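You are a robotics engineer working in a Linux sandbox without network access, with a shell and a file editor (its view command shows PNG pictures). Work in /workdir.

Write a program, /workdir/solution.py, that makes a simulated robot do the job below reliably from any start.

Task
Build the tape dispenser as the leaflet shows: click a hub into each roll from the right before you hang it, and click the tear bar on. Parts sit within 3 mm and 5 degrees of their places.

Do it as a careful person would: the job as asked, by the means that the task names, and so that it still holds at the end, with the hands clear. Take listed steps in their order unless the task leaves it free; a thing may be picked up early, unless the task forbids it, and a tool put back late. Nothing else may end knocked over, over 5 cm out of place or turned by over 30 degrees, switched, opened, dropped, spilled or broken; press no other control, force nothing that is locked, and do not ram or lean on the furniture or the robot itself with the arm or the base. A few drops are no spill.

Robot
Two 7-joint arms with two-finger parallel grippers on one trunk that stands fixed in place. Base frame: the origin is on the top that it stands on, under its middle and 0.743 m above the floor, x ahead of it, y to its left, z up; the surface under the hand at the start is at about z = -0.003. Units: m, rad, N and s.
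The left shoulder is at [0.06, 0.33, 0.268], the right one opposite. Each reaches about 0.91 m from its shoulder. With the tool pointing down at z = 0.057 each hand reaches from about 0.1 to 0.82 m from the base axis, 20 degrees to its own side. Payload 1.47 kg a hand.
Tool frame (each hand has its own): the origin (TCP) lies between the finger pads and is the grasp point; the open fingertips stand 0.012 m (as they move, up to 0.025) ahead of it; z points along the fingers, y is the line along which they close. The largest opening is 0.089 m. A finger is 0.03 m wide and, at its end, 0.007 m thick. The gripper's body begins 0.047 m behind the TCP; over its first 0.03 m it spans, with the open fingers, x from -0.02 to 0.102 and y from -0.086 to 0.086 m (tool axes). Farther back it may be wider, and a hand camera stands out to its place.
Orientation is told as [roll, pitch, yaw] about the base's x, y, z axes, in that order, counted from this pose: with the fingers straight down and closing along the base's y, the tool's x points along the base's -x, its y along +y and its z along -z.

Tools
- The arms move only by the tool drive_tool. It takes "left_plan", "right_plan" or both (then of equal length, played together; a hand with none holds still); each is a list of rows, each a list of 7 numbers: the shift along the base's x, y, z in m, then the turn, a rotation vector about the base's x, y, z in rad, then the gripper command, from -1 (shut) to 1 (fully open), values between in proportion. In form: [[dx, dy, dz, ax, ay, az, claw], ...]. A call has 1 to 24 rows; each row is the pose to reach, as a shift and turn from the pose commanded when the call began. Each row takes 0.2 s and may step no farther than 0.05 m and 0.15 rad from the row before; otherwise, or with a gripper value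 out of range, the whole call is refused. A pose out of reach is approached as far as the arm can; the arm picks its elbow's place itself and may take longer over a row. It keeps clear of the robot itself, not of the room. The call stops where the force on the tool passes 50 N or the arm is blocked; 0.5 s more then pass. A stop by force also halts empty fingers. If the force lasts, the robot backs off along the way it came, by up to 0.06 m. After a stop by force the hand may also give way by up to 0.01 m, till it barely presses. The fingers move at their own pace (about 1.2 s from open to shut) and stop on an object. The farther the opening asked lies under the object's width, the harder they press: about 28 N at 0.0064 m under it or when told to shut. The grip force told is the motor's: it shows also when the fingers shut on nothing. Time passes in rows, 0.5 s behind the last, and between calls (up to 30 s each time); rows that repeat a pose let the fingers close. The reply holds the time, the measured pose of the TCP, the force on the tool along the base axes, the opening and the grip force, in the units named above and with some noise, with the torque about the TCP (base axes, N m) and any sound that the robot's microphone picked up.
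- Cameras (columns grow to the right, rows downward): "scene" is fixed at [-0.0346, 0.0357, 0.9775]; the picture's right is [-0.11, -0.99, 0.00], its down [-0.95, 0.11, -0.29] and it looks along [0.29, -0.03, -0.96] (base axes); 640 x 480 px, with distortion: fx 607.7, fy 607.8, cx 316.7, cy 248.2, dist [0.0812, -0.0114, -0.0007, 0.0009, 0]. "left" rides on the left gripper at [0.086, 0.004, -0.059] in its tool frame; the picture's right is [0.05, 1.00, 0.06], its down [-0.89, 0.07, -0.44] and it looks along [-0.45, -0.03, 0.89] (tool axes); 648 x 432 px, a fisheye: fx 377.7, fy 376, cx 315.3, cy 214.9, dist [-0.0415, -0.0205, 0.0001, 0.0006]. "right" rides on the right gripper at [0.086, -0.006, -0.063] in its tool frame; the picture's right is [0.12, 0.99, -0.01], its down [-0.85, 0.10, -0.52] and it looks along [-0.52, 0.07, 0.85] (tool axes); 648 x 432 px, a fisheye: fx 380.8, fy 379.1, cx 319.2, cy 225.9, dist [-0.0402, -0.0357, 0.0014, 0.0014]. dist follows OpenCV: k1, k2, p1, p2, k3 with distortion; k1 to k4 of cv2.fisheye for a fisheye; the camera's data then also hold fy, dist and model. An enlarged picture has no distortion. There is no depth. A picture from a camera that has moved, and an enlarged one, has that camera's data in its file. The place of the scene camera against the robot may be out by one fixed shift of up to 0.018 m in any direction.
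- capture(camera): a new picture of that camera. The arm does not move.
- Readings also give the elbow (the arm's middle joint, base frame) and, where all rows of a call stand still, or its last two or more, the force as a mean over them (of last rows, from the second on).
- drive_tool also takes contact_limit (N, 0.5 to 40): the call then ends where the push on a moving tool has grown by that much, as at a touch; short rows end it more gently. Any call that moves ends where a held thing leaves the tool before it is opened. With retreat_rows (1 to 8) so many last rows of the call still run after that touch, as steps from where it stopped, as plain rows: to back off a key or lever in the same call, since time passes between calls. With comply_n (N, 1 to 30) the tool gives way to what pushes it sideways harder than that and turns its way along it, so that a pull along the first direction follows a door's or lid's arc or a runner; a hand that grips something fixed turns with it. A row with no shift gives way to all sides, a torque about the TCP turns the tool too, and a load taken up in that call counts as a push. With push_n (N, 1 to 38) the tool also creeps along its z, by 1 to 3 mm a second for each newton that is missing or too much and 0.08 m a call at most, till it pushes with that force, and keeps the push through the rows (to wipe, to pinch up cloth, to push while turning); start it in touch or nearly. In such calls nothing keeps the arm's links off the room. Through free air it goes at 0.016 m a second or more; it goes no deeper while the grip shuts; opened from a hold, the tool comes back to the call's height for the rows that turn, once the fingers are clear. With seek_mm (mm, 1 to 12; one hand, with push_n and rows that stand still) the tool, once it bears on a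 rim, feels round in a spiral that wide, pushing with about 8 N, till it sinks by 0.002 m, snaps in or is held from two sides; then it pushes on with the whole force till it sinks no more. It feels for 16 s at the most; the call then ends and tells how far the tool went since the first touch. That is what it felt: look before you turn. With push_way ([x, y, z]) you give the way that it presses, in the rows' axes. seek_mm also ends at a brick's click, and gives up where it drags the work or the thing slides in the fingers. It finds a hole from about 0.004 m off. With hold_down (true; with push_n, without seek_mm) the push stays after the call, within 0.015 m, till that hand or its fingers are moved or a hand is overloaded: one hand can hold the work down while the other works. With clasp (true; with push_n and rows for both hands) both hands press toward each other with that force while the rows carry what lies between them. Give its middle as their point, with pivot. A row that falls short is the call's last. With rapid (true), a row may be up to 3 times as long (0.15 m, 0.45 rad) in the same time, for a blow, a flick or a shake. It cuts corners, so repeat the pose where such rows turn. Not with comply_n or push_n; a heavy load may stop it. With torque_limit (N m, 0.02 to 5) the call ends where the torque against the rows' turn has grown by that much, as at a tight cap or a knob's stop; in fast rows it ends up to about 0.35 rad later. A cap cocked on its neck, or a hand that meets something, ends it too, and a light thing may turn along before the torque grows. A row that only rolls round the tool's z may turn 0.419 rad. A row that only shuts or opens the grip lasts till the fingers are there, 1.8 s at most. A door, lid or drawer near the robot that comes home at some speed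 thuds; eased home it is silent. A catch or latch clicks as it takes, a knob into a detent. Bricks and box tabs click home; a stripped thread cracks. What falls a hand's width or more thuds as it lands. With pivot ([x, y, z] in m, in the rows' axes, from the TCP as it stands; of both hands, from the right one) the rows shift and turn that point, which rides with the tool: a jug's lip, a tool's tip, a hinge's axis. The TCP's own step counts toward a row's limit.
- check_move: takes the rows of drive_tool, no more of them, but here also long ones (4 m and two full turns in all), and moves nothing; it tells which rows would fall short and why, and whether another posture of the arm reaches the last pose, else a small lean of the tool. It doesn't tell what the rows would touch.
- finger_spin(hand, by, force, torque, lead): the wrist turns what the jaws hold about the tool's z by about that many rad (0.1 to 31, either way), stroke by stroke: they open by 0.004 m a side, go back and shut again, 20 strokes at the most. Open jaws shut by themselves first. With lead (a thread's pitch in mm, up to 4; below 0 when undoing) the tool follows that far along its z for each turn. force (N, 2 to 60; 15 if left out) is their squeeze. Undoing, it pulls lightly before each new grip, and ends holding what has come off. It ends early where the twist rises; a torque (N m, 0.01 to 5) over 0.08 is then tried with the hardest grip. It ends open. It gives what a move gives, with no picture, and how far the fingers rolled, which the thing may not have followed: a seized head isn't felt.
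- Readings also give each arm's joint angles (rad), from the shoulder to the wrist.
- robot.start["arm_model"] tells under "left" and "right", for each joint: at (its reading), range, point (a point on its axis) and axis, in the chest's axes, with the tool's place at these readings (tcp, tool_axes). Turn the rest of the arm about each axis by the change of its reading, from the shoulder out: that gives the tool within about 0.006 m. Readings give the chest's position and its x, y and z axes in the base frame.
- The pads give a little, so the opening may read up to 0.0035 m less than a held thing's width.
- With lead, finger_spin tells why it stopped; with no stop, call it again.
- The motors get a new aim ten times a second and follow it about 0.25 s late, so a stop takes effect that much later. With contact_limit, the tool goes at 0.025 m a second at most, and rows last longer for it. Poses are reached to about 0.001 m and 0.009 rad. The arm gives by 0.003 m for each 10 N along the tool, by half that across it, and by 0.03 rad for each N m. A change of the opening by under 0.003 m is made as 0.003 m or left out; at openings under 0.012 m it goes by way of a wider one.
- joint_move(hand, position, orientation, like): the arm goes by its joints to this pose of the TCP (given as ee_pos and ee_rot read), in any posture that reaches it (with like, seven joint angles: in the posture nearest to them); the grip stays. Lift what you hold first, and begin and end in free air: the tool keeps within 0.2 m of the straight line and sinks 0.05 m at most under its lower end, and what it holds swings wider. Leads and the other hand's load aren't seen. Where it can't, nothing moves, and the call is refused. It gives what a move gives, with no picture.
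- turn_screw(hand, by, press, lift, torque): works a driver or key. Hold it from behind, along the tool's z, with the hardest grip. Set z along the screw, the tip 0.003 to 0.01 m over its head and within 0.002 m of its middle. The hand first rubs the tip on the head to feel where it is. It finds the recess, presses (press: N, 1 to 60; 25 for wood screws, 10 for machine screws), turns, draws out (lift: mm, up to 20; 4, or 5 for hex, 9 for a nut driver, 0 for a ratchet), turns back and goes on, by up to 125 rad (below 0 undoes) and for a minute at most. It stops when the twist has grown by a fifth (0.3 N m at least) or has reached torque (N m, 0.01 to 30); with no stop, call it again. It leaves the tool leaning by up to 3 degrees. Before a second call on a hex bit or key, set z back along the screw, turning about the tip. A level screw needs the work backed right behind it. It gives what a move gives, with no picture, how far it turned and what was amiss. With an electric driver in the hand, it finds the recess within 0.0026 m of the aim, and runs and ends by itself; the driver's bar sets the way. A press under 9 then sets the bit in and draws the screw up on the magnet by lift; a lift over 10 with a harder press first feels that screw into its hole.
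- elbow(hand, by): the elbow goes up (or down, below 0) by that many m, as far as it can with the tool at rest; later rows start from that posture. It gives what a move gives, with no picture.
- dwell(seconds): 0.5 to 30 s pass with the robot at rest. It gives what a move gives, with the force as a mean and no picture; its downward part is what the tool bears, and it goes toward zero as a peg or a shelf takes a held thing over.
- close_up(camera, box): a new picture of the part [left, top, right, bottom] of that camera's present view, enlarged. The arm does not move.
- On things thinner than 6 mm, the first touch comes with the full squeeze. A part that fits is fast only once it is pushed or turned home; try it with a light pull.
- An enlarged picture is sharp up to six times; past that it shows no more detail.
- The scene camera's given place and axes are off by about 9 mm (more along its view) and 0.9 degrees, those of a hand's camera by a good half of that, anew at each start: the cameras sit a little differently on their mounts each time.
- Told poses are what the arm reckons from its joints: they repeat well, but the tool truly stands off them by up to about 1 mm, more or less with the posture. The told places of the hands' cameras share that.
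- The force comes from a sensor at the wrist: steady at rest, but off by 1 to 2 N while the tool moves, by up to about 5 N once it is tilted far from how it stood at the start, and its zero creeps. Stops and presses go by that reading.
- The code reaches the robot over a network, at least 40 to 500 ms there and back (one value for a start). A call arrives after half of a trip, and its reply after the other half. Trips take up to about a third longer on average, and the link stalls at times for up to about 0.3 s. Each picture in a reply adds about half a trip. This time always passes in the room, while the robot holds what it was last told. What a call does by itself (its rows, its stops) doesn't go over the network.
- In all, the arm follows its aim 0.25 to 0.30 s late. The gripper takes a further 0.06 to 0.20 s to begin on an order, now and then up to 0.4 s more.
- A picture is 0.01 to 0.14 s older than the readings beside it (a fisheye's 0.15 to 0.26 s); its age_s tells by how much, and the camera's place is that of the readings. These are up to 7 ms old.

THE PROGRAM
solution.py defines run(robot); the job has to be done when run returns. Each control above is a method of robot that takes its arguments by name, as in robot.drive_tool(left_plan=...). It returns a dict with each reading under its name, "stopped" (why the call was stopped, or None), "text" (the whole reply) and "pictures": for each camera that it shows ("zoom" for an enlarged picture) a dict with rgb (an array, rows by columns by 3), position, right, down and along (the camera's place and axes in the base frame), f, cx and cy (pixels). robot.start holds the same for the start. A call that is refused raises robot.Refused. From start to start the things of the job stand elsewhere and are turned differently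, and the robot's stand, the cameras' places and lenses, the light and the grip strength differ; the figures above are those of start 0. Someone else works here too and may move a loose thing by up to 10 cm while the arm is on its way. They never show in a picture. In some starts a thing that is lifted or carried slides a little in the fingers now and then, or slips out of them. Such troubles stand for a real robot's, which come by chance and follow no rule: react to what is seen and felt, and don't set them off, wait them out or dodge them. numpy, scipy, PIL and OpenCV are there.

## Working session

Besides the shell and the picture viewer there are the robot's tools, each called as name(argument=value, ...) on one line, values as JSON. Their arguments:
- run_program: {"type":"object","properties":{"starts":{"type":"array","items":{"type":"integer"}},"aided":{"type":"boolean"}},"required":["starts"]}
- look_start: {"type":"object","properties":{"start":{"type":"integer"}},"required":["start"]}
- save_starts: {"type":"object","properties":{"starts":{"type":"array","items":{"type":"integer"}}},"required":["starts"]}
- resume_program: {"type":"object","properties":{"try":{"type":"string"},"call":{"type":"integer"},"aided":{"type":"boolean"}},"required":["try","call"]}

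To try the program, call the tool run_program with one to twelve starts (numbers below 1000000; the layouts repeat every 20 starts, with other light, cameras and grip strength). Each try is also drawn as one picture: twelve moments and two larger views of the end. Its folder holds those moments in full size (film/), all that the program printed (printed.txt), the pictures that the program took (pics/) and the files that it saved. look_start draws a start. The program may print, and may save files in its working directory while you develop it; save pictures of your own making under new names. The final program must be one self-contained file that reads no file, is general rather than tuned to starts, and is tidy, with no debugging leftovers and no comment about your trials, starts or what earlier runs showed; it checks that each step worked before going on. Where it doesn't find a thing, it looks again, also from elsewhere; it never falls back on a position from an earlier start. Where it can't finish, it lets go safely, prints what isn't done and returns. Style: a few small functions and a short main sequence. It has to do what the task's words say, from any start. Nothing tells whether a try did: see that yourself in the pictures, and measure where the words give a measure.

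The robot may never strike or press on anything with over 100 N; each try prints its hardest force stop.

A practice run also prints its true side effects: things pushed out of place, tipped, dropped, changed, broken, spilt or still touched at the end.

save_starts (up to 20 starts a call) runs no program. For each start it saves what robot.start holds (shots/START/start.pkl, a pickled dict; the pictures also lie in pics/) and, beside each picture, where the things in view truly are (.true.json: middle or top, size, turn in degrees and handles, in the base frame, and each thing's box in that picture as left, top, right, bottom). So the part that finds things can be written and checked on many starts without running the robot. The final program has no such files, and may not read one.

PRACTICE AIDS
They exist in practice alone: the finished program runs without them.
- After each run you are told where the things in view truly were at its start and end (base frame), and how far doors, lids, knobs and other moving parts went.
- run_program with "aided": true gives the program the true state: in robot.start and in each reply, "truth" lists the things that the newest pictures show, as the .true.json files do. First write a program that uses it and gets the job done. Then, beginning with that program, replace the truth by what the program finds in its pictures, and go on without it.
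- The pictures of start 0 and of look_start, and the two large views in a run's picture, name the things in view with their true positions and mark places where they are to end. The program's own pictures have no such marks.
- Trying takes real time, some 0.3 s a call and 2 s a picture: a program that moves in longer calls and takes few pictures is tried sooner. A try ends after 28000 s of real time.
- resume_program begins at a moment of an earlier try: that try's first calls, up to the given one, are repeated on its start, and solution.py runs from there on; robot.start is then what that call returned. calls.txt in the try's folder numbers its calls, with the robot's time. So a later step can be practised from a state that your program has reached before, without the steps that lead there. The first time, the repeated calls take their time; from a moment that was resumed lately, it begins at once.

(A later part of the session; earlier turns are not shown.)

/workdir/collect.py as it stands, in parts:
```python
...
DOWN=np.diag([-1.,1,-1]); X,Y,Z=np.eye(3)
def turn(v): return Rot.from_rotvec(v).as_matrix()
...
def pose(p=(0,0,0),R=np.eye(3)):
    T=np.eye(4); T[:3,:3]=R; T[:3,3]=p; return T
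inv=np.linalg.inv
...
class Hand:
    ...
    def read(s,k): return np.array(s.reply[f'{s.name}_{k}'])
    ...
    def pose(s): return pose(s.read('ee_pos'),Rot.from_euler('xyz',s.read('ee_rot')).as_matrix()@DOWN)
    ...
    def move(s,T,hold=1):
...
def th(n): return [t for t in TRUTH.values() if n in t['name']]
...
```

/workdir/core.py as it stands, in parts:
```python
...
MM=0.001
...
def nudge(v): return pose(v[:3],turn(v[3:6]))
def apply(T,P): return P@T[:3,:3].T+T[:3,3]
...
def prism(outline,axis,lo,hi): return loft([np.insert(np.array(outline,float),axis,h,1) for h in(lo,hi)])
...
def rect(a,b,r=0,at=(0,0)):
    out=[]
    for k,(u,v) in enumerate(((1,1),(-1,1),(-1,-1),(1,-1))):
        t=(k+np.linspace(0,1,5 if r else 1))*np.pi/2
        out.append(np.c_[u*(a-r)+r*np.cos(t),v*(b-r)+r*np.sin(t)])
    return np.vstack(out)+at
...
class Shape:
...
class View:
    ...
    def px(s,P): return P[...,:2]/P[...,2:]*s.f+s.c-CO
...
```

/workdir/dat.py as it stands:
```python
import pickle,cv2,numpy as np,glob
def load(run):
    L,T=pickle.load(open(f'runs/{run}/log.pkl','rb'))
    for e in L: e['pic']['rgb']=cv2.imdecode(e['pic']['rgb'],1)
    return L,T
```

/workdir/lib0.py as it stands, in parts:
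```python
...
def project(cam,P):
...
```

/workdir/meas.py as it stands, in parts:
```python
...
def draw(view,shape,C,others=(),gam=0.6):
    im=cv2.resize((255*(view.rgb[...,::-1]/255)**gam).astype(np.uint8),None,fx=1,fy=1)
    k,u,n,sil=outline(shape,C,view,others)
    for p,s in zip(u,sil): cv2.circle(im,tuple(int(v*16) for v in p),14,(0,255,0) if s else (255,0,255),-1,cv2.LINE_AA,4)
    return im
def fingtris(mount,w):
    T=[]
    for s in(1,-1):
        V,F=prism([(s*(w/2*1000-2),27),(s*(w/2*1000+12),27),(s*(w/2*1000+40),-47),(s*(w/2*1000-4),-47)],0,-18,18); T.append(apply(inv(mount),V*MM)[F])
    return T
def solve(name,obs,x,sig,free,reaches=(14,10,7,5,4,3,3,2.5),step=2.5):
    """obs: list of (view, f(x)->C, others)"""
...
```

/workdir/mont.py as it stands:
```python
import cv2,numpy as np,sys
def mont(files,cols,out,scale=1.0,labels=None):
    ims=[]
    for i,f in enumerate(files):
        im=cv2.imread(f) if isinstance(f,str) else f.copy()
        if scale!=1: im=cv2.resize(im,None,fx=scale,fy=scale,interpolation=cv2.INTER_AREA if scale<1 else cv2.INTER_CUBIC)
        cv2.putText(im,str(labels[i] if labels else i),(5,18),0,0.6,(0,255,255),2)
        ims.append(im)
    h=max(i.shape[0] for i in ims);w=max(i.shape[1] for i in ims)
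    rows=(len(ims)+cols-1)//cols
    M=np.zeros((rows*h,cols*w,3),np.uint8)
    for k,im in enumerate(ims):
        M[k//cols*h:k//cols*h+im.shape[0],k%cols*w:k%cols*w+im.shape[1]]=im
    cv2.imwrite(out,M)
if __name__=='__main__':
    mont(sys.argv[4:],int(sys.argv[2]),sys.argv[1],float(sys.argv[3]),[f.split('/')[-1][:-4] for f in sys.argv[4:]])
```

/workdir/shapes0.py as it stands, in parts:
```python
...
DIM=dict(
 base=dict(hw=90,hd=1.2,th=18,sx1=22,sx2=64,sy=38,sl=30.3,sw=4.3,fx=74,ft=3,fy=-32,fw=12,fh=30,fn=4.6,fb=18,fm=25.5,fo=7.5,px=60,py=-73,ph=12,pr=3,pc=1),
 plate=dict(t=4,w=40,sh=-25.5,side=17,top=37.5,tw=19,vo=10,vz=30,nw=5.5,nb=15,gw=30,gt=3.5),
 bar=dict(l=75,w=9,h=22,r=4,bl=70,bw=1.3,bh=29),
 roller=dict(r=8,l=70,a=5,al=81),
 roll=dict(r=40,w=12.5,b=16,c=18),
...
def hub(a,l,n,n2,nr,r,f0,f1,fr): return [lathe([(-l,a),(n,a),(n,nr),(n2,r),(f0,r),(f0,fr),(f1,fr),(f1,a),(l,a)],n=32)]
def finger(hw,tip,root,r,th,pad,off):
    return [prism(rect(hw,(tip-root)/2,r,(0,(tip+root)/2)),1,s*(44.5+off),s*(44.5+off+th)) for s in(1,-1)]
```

View /workdir/v/a.png

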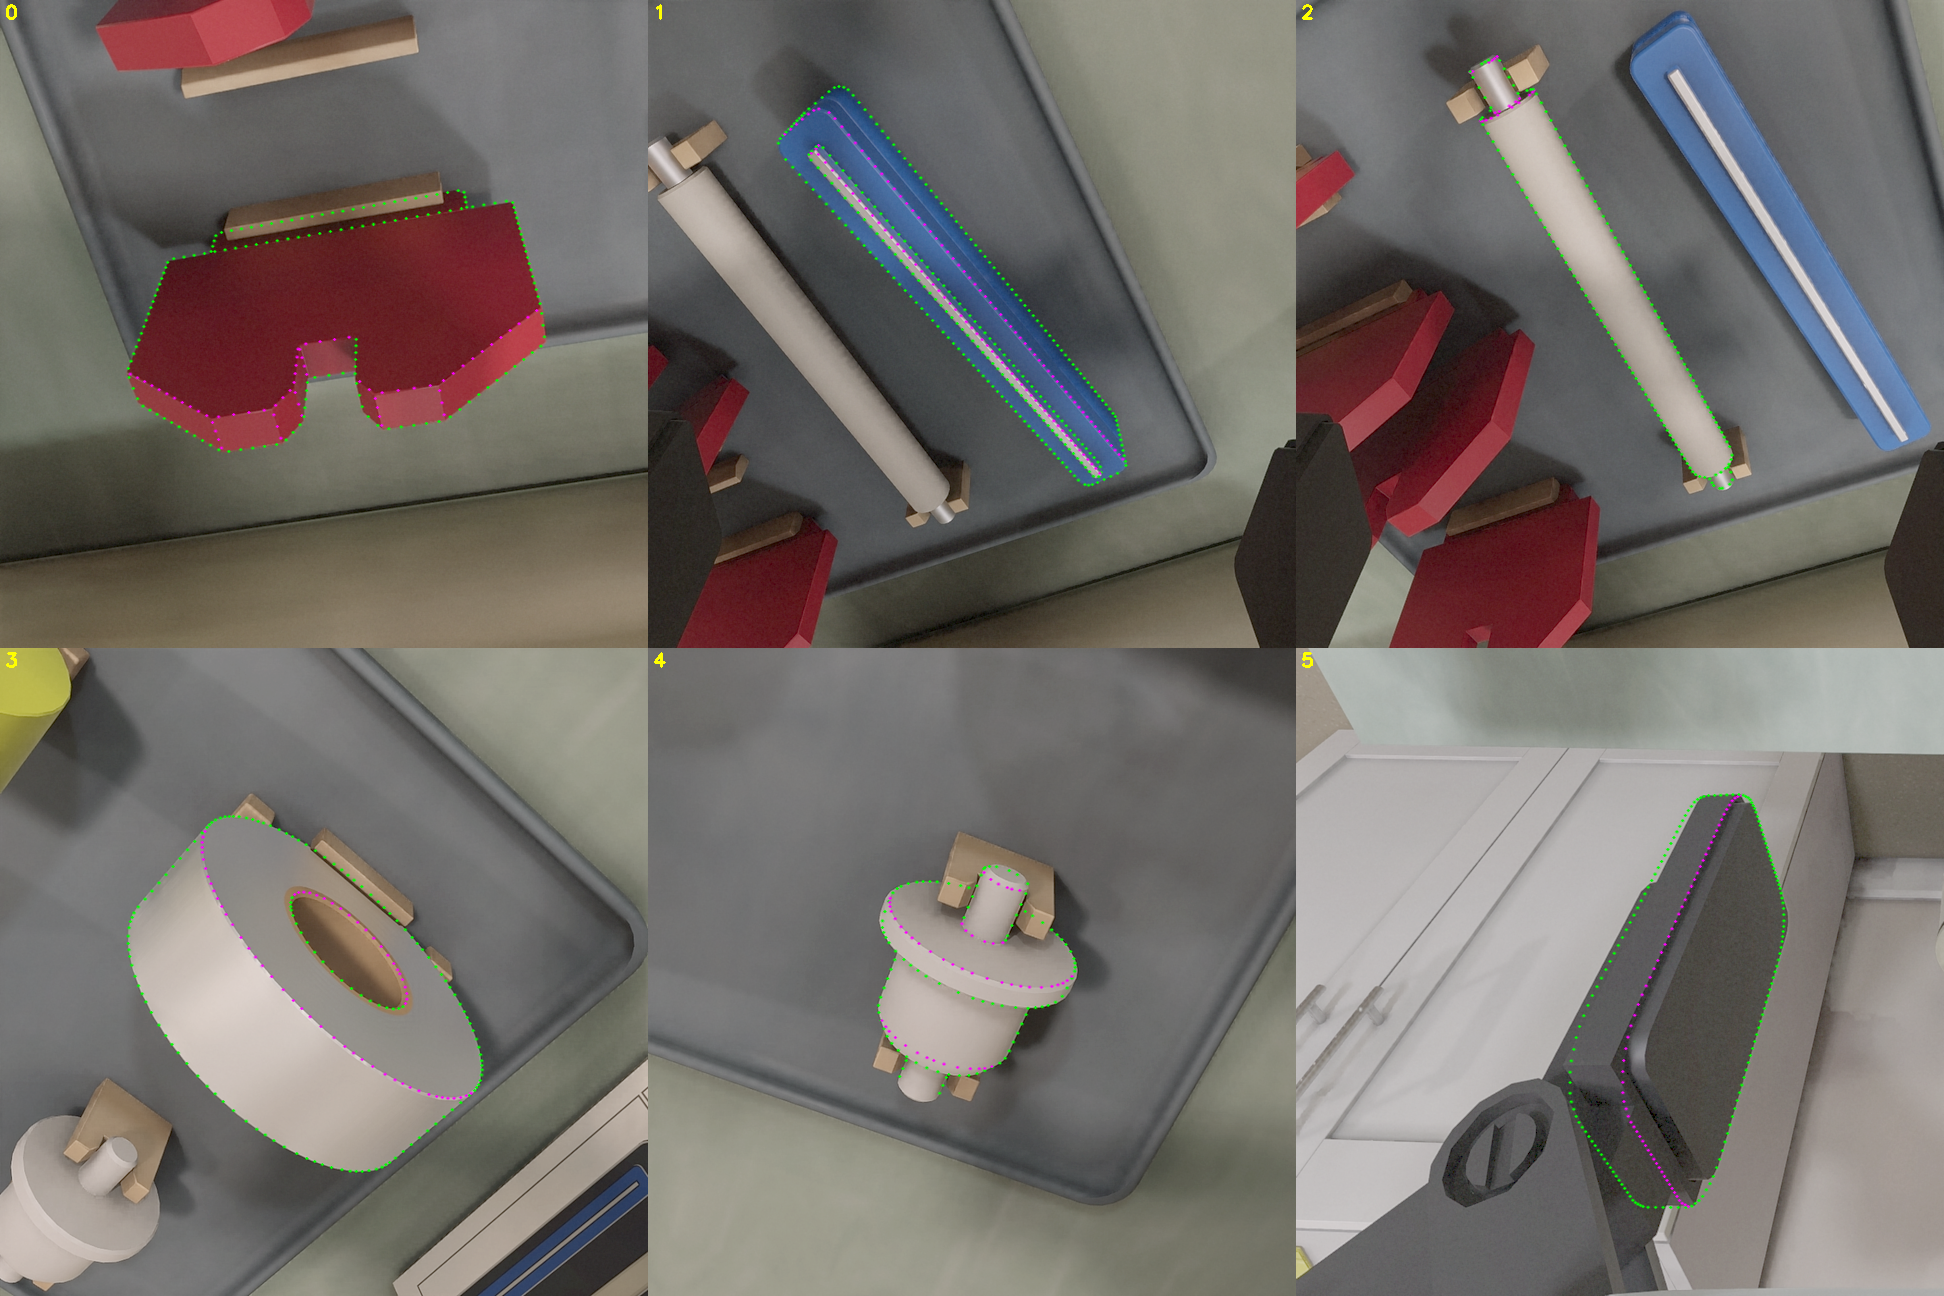

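```bash
cd /workdir; export OMP_NUM_THREADS=1; sed '/^def run/,$d' collect.py > solution.py; cat >> solution.py <<'E'
def run(robot):
    L,R=Hand(robot,'left'),Hand(robot,'right')
    r=robot.check_move(right_plan=[[-0.1,0,-0.1,0,0,-0.8,1],[-0.2,-0.1,-0.2,0,0,-1.6,1],[-0.307,-0.096,-0.25,0,0,-2.1,1]])
    print({k:v for k,v in r.items() if k!='truth'})
    r=robot.check_move(right_plan=[[0,0,0,0,0,-4,1]]); print({k:v for k,v in r.items() if k!='truth'})
    r=robot.check_move(left_plan=[[-0.2,-0.2,0,0,0,1,1],[-0.414,-0.532,0,0,0,1,1],[-0.414,-0.532,-0.25,0,0,1,1]]); print(r['text'])
    L.move(pose([0.35,0.25,0.4],turn(X*-1.1)@turn(Z*-1.4)@DOWN)); print(L.read('joint angles'))
    robot.capture(camera='left')
    L.move(pose([0.35,0.25,0.5],turn(X*-1.5)@turn(Z*-1.4)@DOWN)); print(L.read('joint angles'))
    robot.capture(camera='left')
E
python3 - <<'E'
s=open('shapes0.py').read()
s=s[:s.index('def finger')]+'''def finger(hw,tip,root,r,th,pad,off,pw,pt,pr):
    return [prism(rect(hw,(tip-root)/2,r,(0,(tip+root)/2)),1,s*(44.5+pad),s*(44.5+th)) for s in(1,-1)]+[prism(rect(pw,(pt+31)/2,pr,(0,(pt-31)/2)),1,s*(44.5+off),s*(44.5+pad)) for s in(1,-1)]
DIM['finger']=dict(hw=16,tip=12,root=-40,r=6,th=7,pad=2,off=0,pw=15,pt=11,pr=5)
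'''
open('shapes0.py','w').write(s)
E
cat > m4.py <<'E'
from meas import *
cal=pickle.load(open('cal.pkl','rb')); obs=[]; n=0
for run in ['006_start11','006_start8','006_start1','006_start2']:
  L,T=load(run); c,sc=cal[run]
  for h,o in(('left',7),('right',13)):
    n+=6
    for e in L:
      if e['hand']==h and 'finger' in e['tag'] and e['width']>0.088:
        M=inv(e['mount']@nudge(c[o:o+6])); oth=[]
        for s in (1,-1):
            V,F=prism(rect(10,25,0,(0,-22)),1,s*51.5,s*60); oth.append(apply(M,V*MM)[F])
            V,F=prism(rect(19,12,0,(0,-38)),1,s*43,s*60); oth.append(apply(M,V*MM)[F])
        obs.append((View(e['pic']),lambda x,M=M,n=n:M@nudge(x[n-6:n]),oth))
x=solve('finger',obs,np.zeros(n),np.tile(np.r_[[0.5e-3]*3,[0.001]*3],8),[],(10,7,5),1)
x=solve('finger',obs,x,np.tile(np.r_[[0.5e-3]*3,[0.001]*3],8),['tip','th','off','r','hw','pad','pw','pt','pr'],(7,5,4,3,3,3),1); print((x*1000).round(2).reshape(-1,6))
mont([draw(v,Shape(shapes0.finger(**DIM['finger']),1),f(x),o,gam=0.4) for v,f,o in (obs[0],obs[7])],2,'v/a.png')
E
python3 m4.py
```

```text
finger n 6628 med 0.63 inl 0.63 {}
finger n 6808 med 0.13 inl 0.92 {'tip': 13.43, 'th': 7.86, 'off': -0.01, 'r': 4.08, 'hw': 14.7, 'pad': 2.81, 'pw': 14.69, 'pt': 10.89, 'pr': 2.87}
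[[ 0.84 -0.66 -0.85 -0.28 -1.26 -2.72]
 [ 0.59 -0.27 -1.28  1.39 -0.35 -2.13]
 [ 0.69 -0.06 -0.54  1.34 -1.41 -0.75]
 [ 0.1   0.87 -0.32  2.68  0.1  -1.44]
 [ 0.94 -0.38 -1.18 -0.69 -0.86 -2.49]
 [ 0.82  0.89 -0.75  0.26 -0.71 -0.11]
 [ 0.55  0.04 -1.16 -0.45 -1.32 -0.2 ]
 [ 0.52  0.3  -2.16 -0.7  -0.27  0.74]]
```

run_program(starts=[9], aided=true)

```text
start 9: the program ran to its end; ended at 9 s after 8 calls; force stops 0; side effects: none; picture: runs/007_start9/film.png
truly, at the start (base frame, m): tape dispenser base middle [0.193, 0.109, 0.015], turned -149.0 degrees; side plate middle [0.493, 0.305, 0.034], turned 60.0 degrees; side plate middle [0.469, 0.241, 0.034], turned 61.0 degrees; side plate middle [0.444, 0.221, 0.034], turned 60.0 degrees; side plate middle [0.42, 0.179, 0.034], turned 60.0 degrees; guide roller middle [0.381, 0.286, 0.013], turned 150.0 degrees; silver reflective tape roll middle [0.227, -0.133, 0.036], turned -31.0 degrees; yellow reflective tape roll middle [0.13, -0.074, 0.036], turned -31.0 degrees; tear bar middle [0.339, 0.314, 0.011], turned -133.0 degrees; tape hub middle [0.175, -0.22, 0.023], turned -31.0 degrees; tape hub middle [0.079, -0.16, 0.023], turned -31.0 degrees; tape dispenser leaflet middle [0.532, -0.022, 0.124], turned -121.0 degrees; dispenser parts tray middle [0.402, 0.274, 0.004], turned -120.0 degrees; small orange t-shirt middle [0.545, 0.588, 0.027], its own corners (two of the hem, then the upper outer ends) [[0.466, 0.616, -0.002], [0.534, 0.598, -0.003], [0.532, 0.475, -0.004], [0.532, 0.68, -0.004]], the middle of its top edge [0.598, 0.526, 0.0], 20% lying open; ironing tub middle [0.612, 0.535, 0.028], turned -120.0 degrees; small orange t-shirt middle [0.687, 0.489, 0.026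], its own corners (two of the hem, then the upper outer ends) [[0.657, 0.496, -0.003], [0.676, 0.476, -0.004], [0.701, 0.384, -0.004], [0.726, 0.583, -0.003]], the middle of its top edge [0.739, 0.493, -0.003], 21% lying open
truly, at the end (base frame, m): tape dispenser base middle [0.193, 0.109, 0.015], turned -149.0 degrees; side plate middle [0.493, 0.305, 0.034], turned 60.0 degrees; side plate middle [0.469, 0.241, 0.034], turned 61.0 degrees; side plate middle [0.444, 0.221, 0.034], turned 60.0 degrees; side plate middle [0.42, 0.179, 0.034], turned 60.0 degrees; guide roller middle [0.381, 0.286, 0.013], turned 150.0 degrees; silver reflective tape roll middle [0.227, -0.133, 0.036], turned -31.0 degrees; yellow reflective tape roll middle [0.13, -0.074, 0.036], turned -31.0 degrees; tear bar middle [0.339, 0.314, 0.011], turned -133.0 degrees; tape hub middle [0.175, -0.22, 0.023], turned -31.0 degrees; tape hub middle [0.079, -0.16, 0.023], turned -31.0 degrees; tape dispenser leaflet middle [0.532, -0.022, 0.124], turned -121.0 degrees; reflective tape tray middle [0.151, -0.15, 0.009], turned -121.0 degrees; dispenser parts tray middle [0.402, 0.274, 0.004], turned -120.0 degrees
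{'stopped': None, 'text': 'every row is in reach', 'every row is in reach': '', 'pictures': {}}
{'stopped': None, 'text': 'every row is in reach', 'every row is in reach': '', 'pictures': {}}
left hand would fall short: row 1, 2, 3 (row 1: the arm would meet the robot's body; short by 0.011 m and 0.035 rad; another posture of the arm reaches the last pose)
[-0.77  -0.515  0.192  2.306  1.007  1.99   1.213]
[-0.724 -0.442  0.058  2.264  1.314  2.199  1.374]
```

```bash
cd /workdir; python3 - <<'E'
from mont import *; import glob
a=cv2.imread('v/a.png'); fs=sorted(glob.glob('runs/007_start9/pics/*left.png'))[1:]
mont([a[:,:648],a[:,648:]]+[cv2.imread(f)[::-1,::-1] for f in fs],2,'v/b.png')
E
```

```text
(no output)
```

View /workdir/v/b.png

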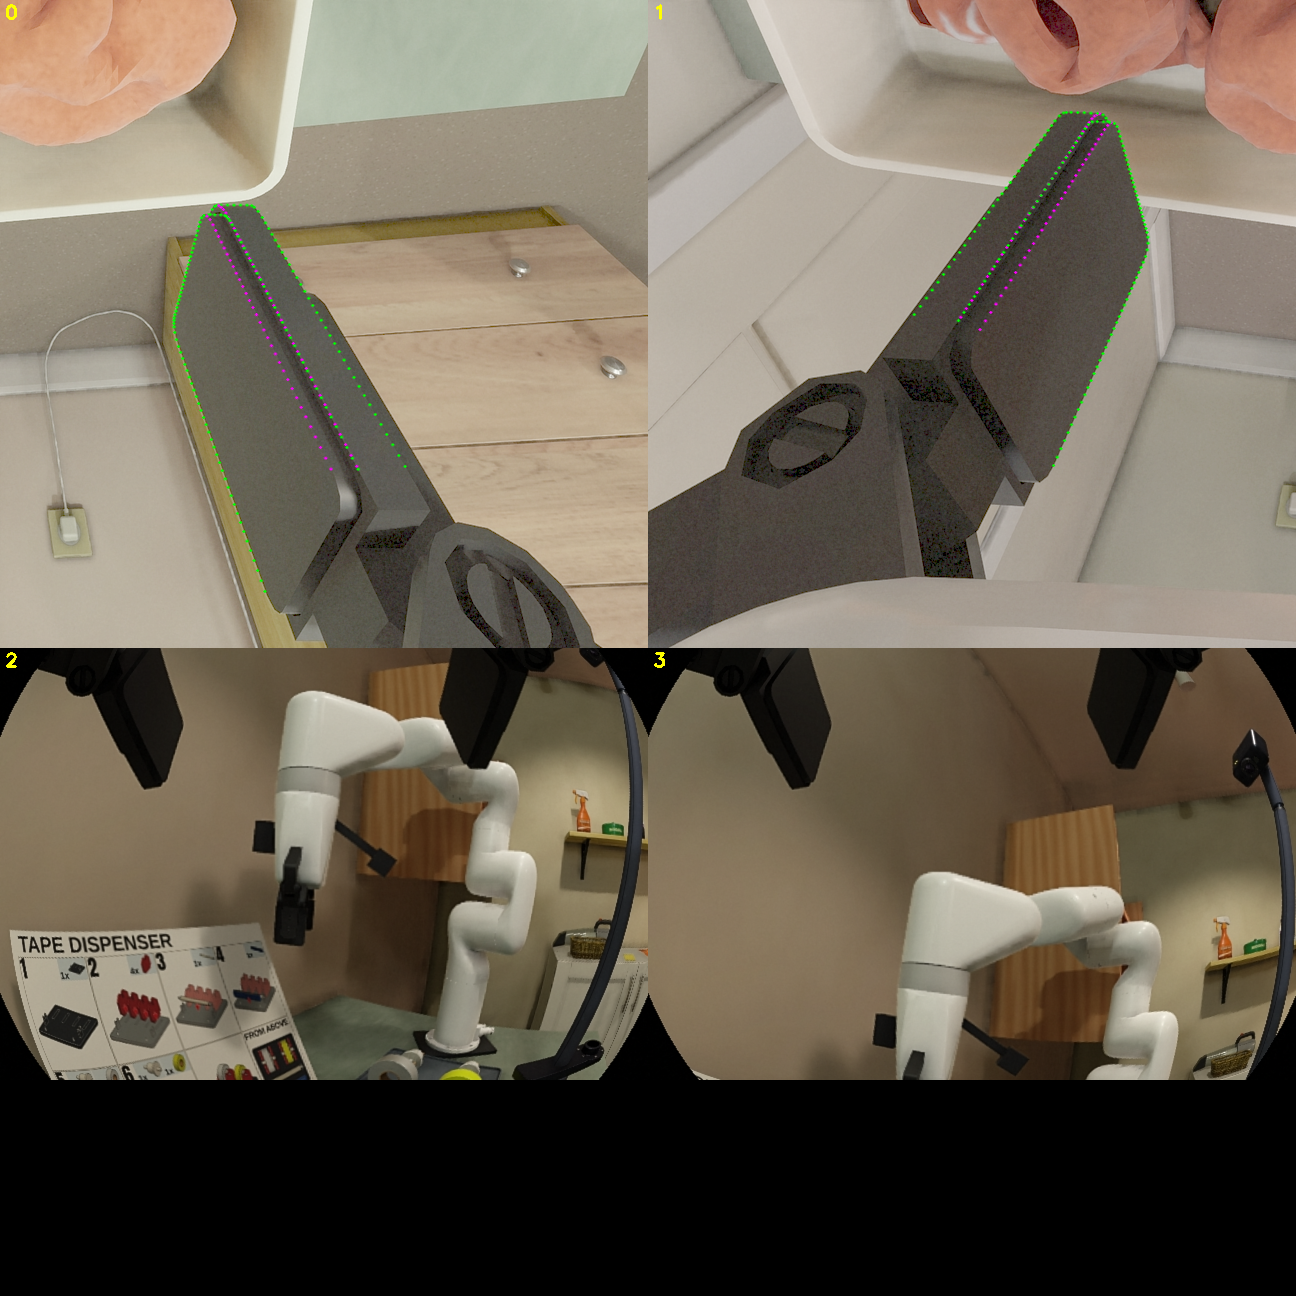

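```bash
cd /workdir; export OMP_NUM_THREADS=1; cat >> shapes0.py <<'E'
def leaf(w,h): return [prism(rect(w,h),2,-2,0)]
DIM['leaf']=dict(w=210,h=148.5)
E
cat > m5.py <<'E'
from meas import *
import json
from lib0 import project
cal=pickle.load(open('cal.pkl','rb')); ims=[]
def LP(b): 
    R=turn(Z*np.radians(b['yaw'])); return pose(np.array(b['centre'])+R@[0,-0.026,0.001],R@turn(X*np.radians(62)))
g=np.stack(np.meshgrid(np.arange(-220,220),np.arange(158,-158,-1),[0]),-1).reshape(-1,3)*MM
for run in ['006_start11','006_start8','006_start1','006_start2','006_start6']:
    L,T=load(run); c,sc=cal[run]; b=[t for t in T if 'leaf' in t['name']][0]; B=LP(b); obs=[]
    for e in L:
        if e['tag'] in('leaflet','survey') and e['hand']=='left':
            v=View(e['pic']); obs.append((v,lambda x,v=v:inv(v.told@nudge(c[7:13]))@B@nudge(x),fingtris(e['mount'],e['width'])))
    x=solve('leaf',obs,np.zeros(6),np.ones(6)*0.02,['w','h'],(20,14,10,6,4,3),5); print((x*1000).round(1))
for s in range(20):
    d=pickle.load(open(f'shots/{s}/start.pkl','rb')); th={}
    for c in ['scene','left','right']:
        for t in json.load(open(f'shots/{s}/pics/000_{c}.true.json'))['things']: th[(t['name'],tuple(t['centre']))]=t
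    T=list(th.values()); b=[t for t in T if 'leaf' in t['name']][0]; p=d['pictures']['scene']
    u=np.float32(project(p,apply(LP(b),g))).reshape(316,440,2); ims.append(cv2.remap(p['rgb'][...,::-1].copy(),u,None,cv2.INTER_CUBIC))
    P=[t for t in T if 'plate' in t['name']]; P.sort(key=lambda t:t['centre'][1]); 
    print(s,'gaps',[(int(abs((np.array(a['centre'])-c['centre'])@turn(Z*np.radians(a['yaw']))[:,0])*1000),int((a['yaw']-c['yaw']+90)%180-90)) for a,c in zip(P,P[1:])],[t['tilt'] for t in P],[(t['name'][:6],t['tilt']) for t in T if any(k in t['name'] for k in('bar','hub','roll')) and t['tilt']!=(0 if 'bar' in t['name'] else 90)],[t['centre'][:2] for t in T if 'bar' in t['name'] or 'hub' in t['name']])
mont(ims,5,'v/a.png',0.88)
E
python3 m5.py
```

```text
leaf n 635 med 0.16 inl 0.9 {'w': 210.84, 'h': 147.44}
[ -0.5   0.9  -3.4 -31.6   1.1  -1.9]
leaf n 511 med 0.09 inl 0.96 {'w': 210.05, 'h': 146.73}
[  0.3   1.1  -1.6 -32.9   7.3   2.9]
leaf n 517 med 0.18 inl 0.96 {'w': 211.04, 'h': 147.72}
[  0.6  -0.1  -3.2 -20.2   5.8  -3. ]
leaf n 605 med 0.12 inl 0.91 {'w': 210.32, 'h': 146.83}
[ -0.6   2.   -2.2 -31.4  -2.5  -2.9]
leaf n 636 med 0.17 inl 0.66 {'w': 209.2, 'h': 147.52}
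[  0.7   5.    4.7 -31.5  -9.9  -4.4]
0 gaps [(63, 0), (28, -8), (67, 8)] [0, 0, 0, 0] [] [[0.231, 0.257], [0.368, -0.321], [0.255, -0.334]]
1 gaps [(31, 0), (47, 14), (71, -14)] [0, 0, 0, 0] [] [[0.258, 0.136], [0.327, -0.438], [0.209, -0.431]]
2 gaps [(48, -26), (31, 11), (50, 0)] [0, 0, 0, 0] [('tear b', 90)] [[0.257, 0.159], [0.348, -0.36], [0.233, -0.347]]
3 gaps [(46, 0), (65, 12), (29, -12)] [0, 0, 0, 0] [] [[0.347, 0.292], [0.322, -0.285], [0.213, -0.271]]
4 gaps [(47, 1), (62, 4), (42, -6)] [0, 0, 0, 0] [] [[0.217, 0.347], [0.43, -0.182], [0.322, -0.2]]
5 gaps [(46, 0), (47, 0), (30, -1)] [0, 0, 0, 0] [] [[0.265, 0.255], [0.463, -0.313], [0.356, -0.327]]
6 gaps [(84, -3), (26, 5), (46, -1)] [0, 0, 0, 0] [] [[0.192, 0.347], [0.356, -0.204], [0.248, -0.217]]
7 gaps [(24, -3), (73, 13), (30, -13)] [0, 0, 0, 0] [('tear b', 90)] [[0.294, 0.211], [0.345, -0.327], [0.227, -0.317]]
8 gaps [(53, -1), (31, -9), (72, 10)] [0, 0, 0, 0] [] [[0.282, 0.238], [0.352, -0.366], [0.228, -0.346]]
9 gaps [(48, 0), (29, -1), (67, 1)] [0, 0, 0, 0] [] [[0.339, 0.314], [0.175, -0.22], [0.079, -0.16]]
10 gaps [(28, -4), (85, 5), (50, -9)] [0, 0, 0, 0] [] [[0.262, 0.166], [0.359, -0.408], [0.246, -0.411]]
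11 gaps [(31, -11), (67, 11), (27, -2)] [0, 0, 0, 0] [] [[0.234, 0.175], [0.449, -0.349], [0.333, -0.368]]
12 gaps [(42, -1), (35, 5), (53, 0)] [0, 0, 0, 0] [('guide ', 87), ('tear b', 90)] [[0.223, 0.228], [0.466, -0.315], [0.344, -0.335]]
13 gaps [(50, 0), (30, -16), (69, 16)] [0, 0, 0, 0] [] [[0.324, 0.293], [0.367, -0.31], [0.253, -0.286]]
14 gaps [(66, 7), (48, 0), (30, -12)] [0, 0, 0, 0] [('guide ', 87)] [[0.3, 0.204], [0.335, -0.355], [0.223, -0.336]]
15 gaps [(28, -1), (82, 1), (49, 15)] [0, 0, 0, 0] [] [[0.216, 0.248], [0.321, -0.33], [0.212, -0.334]]
16 gaps [(65, -4), (62, 0), (33, 0)] [0, 0, 0, 0] [] [[0.303, 0.316], [0.344, -0.277], [0.233, -0.26]]
17 gaps [(21, 1), (28, 13), (65, -14)] [0, 0, 0, 0] [] [[0.288, 0.273], [0.334, -0.305], [0.222, -0.292]]
18 gaps [(31, 3), (34, 8), (96, -5)] [0, 0, 0, 0] [] [[0.209, 0.195], [0.414, -0.354], [0.289, -0.361]]
19 gaps [(51, 0), (51, 0), (37, 2)] [0, 0, 0, 0] [('tear b', 90)] [[0.34, 0.245], [0.367, -0.339], [0.247, -0.332]]
```

View /workdir/v/a.png

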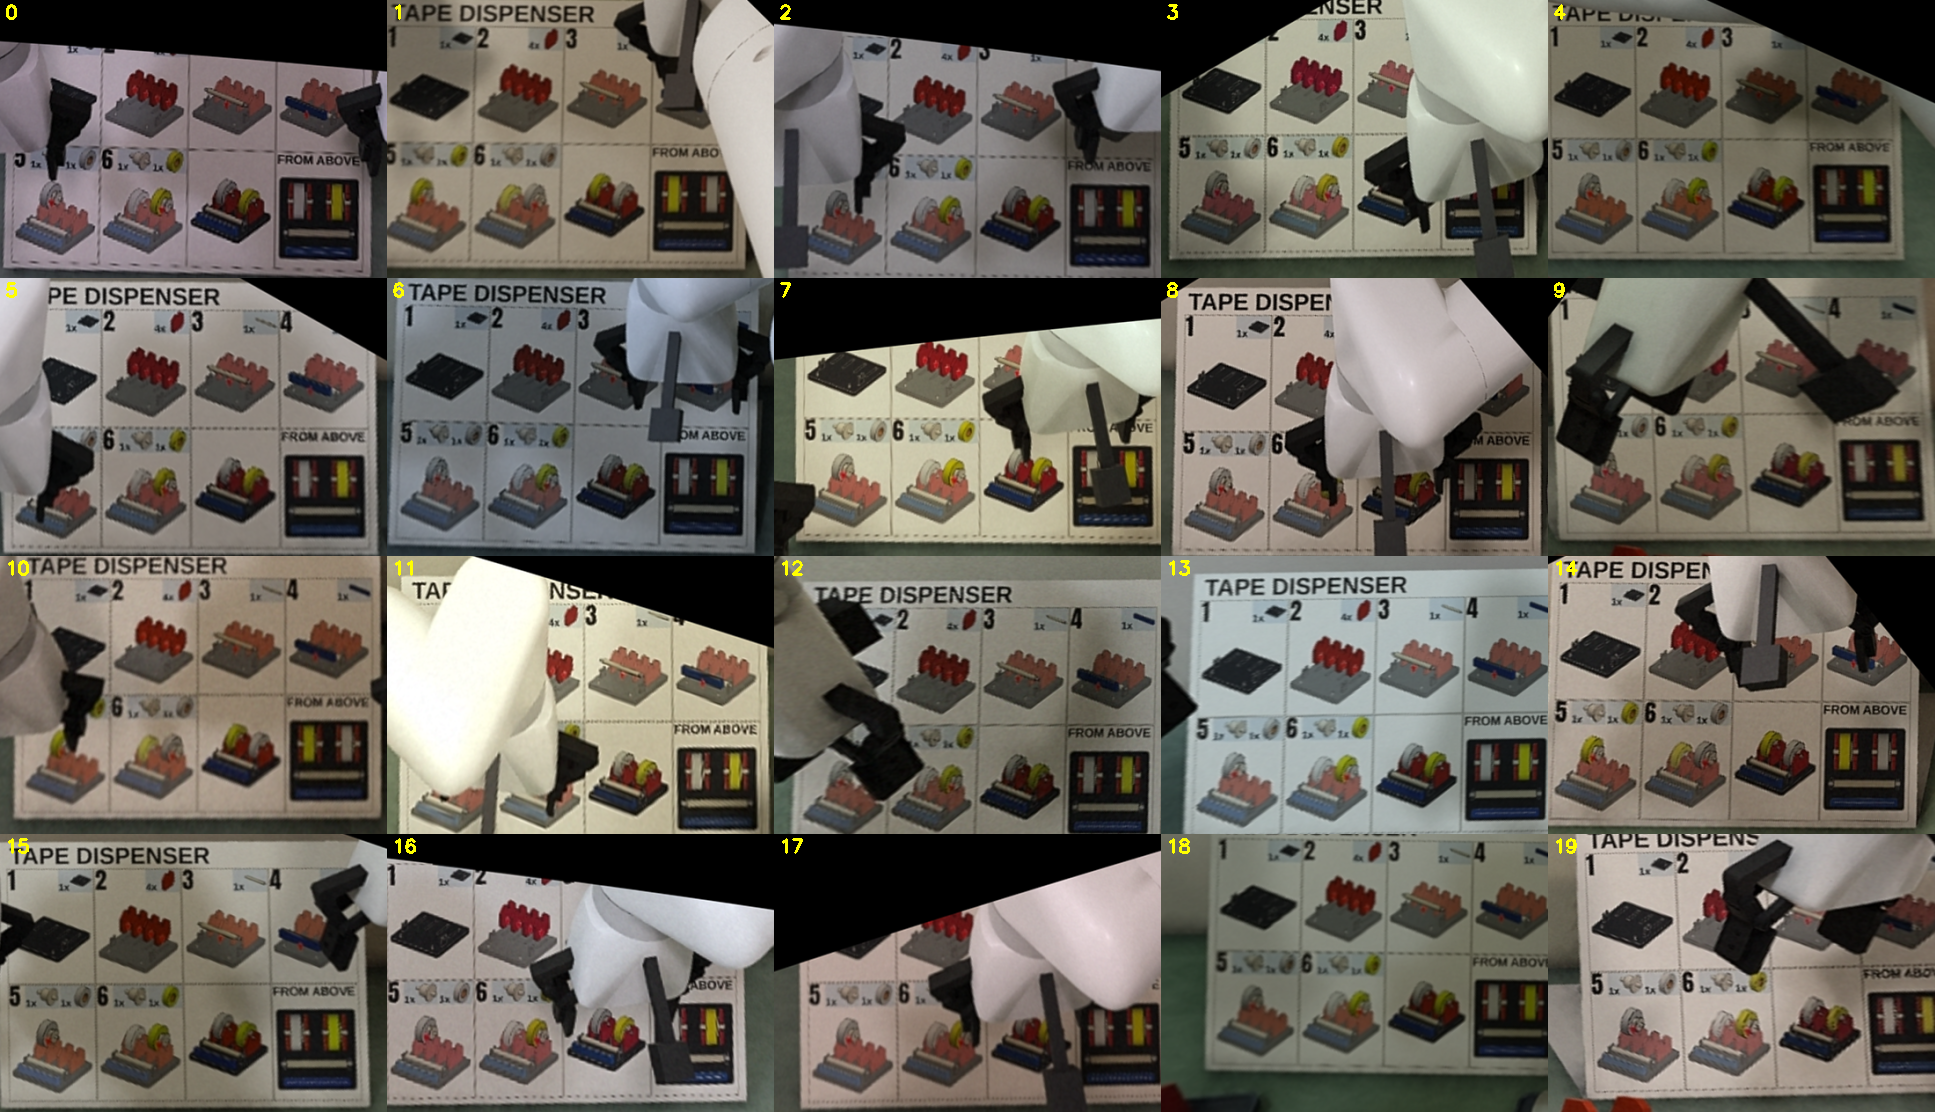

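```bash
cd /workdir; export OMP_NUM_THREADS=1; cat > m6.py <<'E'
from meas import *
import io,contextlib
cal=pickle.load(open('cal.pkl','rb'))
DIM['finger'].update({'tip': 13.43, 'th': 7.86, 'off': -0.01, 'r': 4.08, 'hw': 14.7, 'pad': 2.81, 'pw': 14.69, 'pt': 10.89, 'pr': 2.87})
for run in ['006_start11','006_start8','006_start1','006_start2']:
  L,T=load(run); c,sc=cal[run]
  for h,o in(('left',7),('right',13)):
    out=[]
    for tag in('survey','base','finger'):
      obs=[]
      for e in L:
       if e['hand']==h and tag in e['tag'] and e['width']>0.088:
        M=inv(e['mount']@nudge(c[o:o+6])); oth=[]
        for s in (1,-1):
            V,F=prism(rect(10,25,0,(0,-22)),1,s*51.5,s*60); oth.append(apply(M,V*MM)[F])
            V,F=prism(rect(19,12,0,(0,-38)),1,s*43,s*60); oth.append(apply(M,V*MM)[F])
        obs.append((View(e['pic']),lambda x,M=M:M@nudge(x)@pose([0.0006,0,-0.001]),oth))
      if tag=='base': continue
      with contextlib.redirect_stdout(io.StringIO()): x=solve('finger',obs,np.zeros(6),np.r_[[5e-3]*3,[0.01]*3],[],(5,4,3,2.5,2.5) if tag=='survey' else (10,7,5,4,3,3),1)
      out.append((x*1000).round(1))
    print(*out)
  # colours
  for nm,off in(('plate',0),('bar',0),('guide',0),('yellow',0.03),('silver',0.03),('hub',0),('base',-0.006),('parts tray',-0.007),('leaf',0)):
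    vals=[]
    for t in T:
      if nm in t['name']:
        for e in L:
          if e['tag']=='survey':
            v=View(e['pic']); o=7 if e['hand']=='left' else 13
            u=v.px(apply(inv(v.told@nudge(c[o:o+6])),np.array(t['centre'])+Z*off)).astype(int)
            if u.min()>0 and u[0]<648 and u[1]<370: vals.append(cv2.cvtColor(v.img[u[1]:u[1]+1,u[0]:u[0]+1].astype(np.uint8),cv2.COLOR_RGB2HSV)[0,0])
    if vals: print('   ',nm,np.percentile(vals,[10,50,90],axis=0).astype(int).T.tolist())
E
python3 m6.py; python3 - <<'E'
from dat import *; from mont import mont
ims=[]
for r in ('006_start6','006_start1'):
    L,T=load(r); ims+=[e['pic']['rgb'][...,::-1] for e in L if e['tag']=='survey']
mont(ims,6,'v/a.png',0.5)
E
```

```text
[ 0.3 -0.7  0.  -1.3 -3.9 -4.8] [ 0.2 -0.7  0.2 -1.4 -3.3 -5.5]
[ 0.1 -0.2 -0.4  1.1 -1.5 -4.5] [ 0.  -0.3 -0.3  0.1  0.7 -6.1]
    plate [[2, 3, 4], [195, 222, 247], [41, 89, 164]]
    bar [[89, 105, 106], [29, 76, 145], [112, 147, 157]]
    guide [[25, 30, 32], [38, 48, 53], [160, 168, 194]]
    yellow [[28, 31, 33], [101, 142, 182], [178, 187, 196]]
    silver [[26, 38, 50], [23, 31, 39], [146, 166, 186]]
    hub [[31, 39, 47], [28, 36, 38], [173, 191, 223]]
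    base [[24, 43, 57], [18, 21, 22], [67, 73, 93]]
    parts tray [[62, 72, 76], [12, 22, 29], [72, 87, 107]]
    leaf [[30, 34, 38], [34, 34, 34], [182, 184, 186]]
[ 0.1 -0.   0.4  0.9 -3.  -1. ] [ 0.1 -0.1  0.5  1.4 -2.6 -0.7]
[-0.4  1.   0.6  3.2 -4.5  0.5] [-0.5  0.9  0.7  3.1 -1.3 -1.5]
    plate [[177, 179, 179], [186, 215, 233], [48, 67, 102]]
    bar [[110, 111, 111], [92, 120, 166], [81, 103, 121]]
    guide [[13, 13, 13], [43, 47, 52], [136, 148, 165]]
    yellow [[26, 27, 27], [127, 160, 193], [174, 198, 221]]
    silver [[8, 10, 12], [23, 29, 35], [151, 186, 220]]
    base [[8, 8, 10], [15, 21, 27], [39, 54, 68]]
    parts tray [[0, 105, 159], [4, 10, 16], [42, 55, 62]]
    leaf [[12, 13, 13], [40, 41, 46], [189, 200, 209]]
[ 0.4 -0.4 -0.3 -3.7 -3.  -5.9] [ 0.3 -0.4 -0.2 -2.8 -3.1 -5.5]
[ 0.3  0.9  0.2  0.1 -2.   0.6] [ 0.2  0.9  0.2  0.2 -2.  -0.2]
    plate [[3, 4, 4], [204, 235, 255], [49, 74, 129]]
    bar [[108, 109, 119], [48, 151, 174], [106, 127, 159]]
    guide [[17, 21, 25], [34, 46, 61], [180, 183, 194]]
    yellow [[31, 31, 31], [125, 125, 125], [214, 214, 214]]
    silver [[30, 30, 30], [8, 8, 8], [181, 181, 181]]
    base [[15, 15, 21], [10, 32, 52], [55, 65, 70]]
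    parts tray [[4, 15, 98], [4, 17, 30], [60, 68, 72]]
    leaf [[19, 23, 27], [23, 39, 54], [185, 189, 193]]
[-0.1  0.1 -0.2 -1.  -3.9 -0.2] [-0.1  0.  -0.2 -1.  -4.7 -0.6]
[-0.1  0.3 -1.2 -1.3 -1.8 -0.6] [-0.1  0.3 -1.2 -0.7 -1.9  0.8]
    plate [[2, 2, 4], [171, 196, 234], [29, 67, 174]]
    bar [[112, 112, 112], [166, 174, 181], [123, 160, 207]]
    guide [[18, 30, 46], [3, 7, 26], [156, 212, 225]]
    yellow [[32, 33, 33], [148, 181, 206], [178, 182, 206]]
    silver [[157, 165, 169], [4, 9, 10], [149, 170, 177]]
    hub [[4, 7, 10], [16, 19, 22], [92, 101, 109]]
    base [[107, 110, 121], [26, 33, 37], [50, 59, 81]]
    parts tray [[107, 107, 108], [41, 57, 59], [63, 106, 110]]
    leaf [[8, 12, 12], [13, 15, 19], [79, 125, 165]]
```

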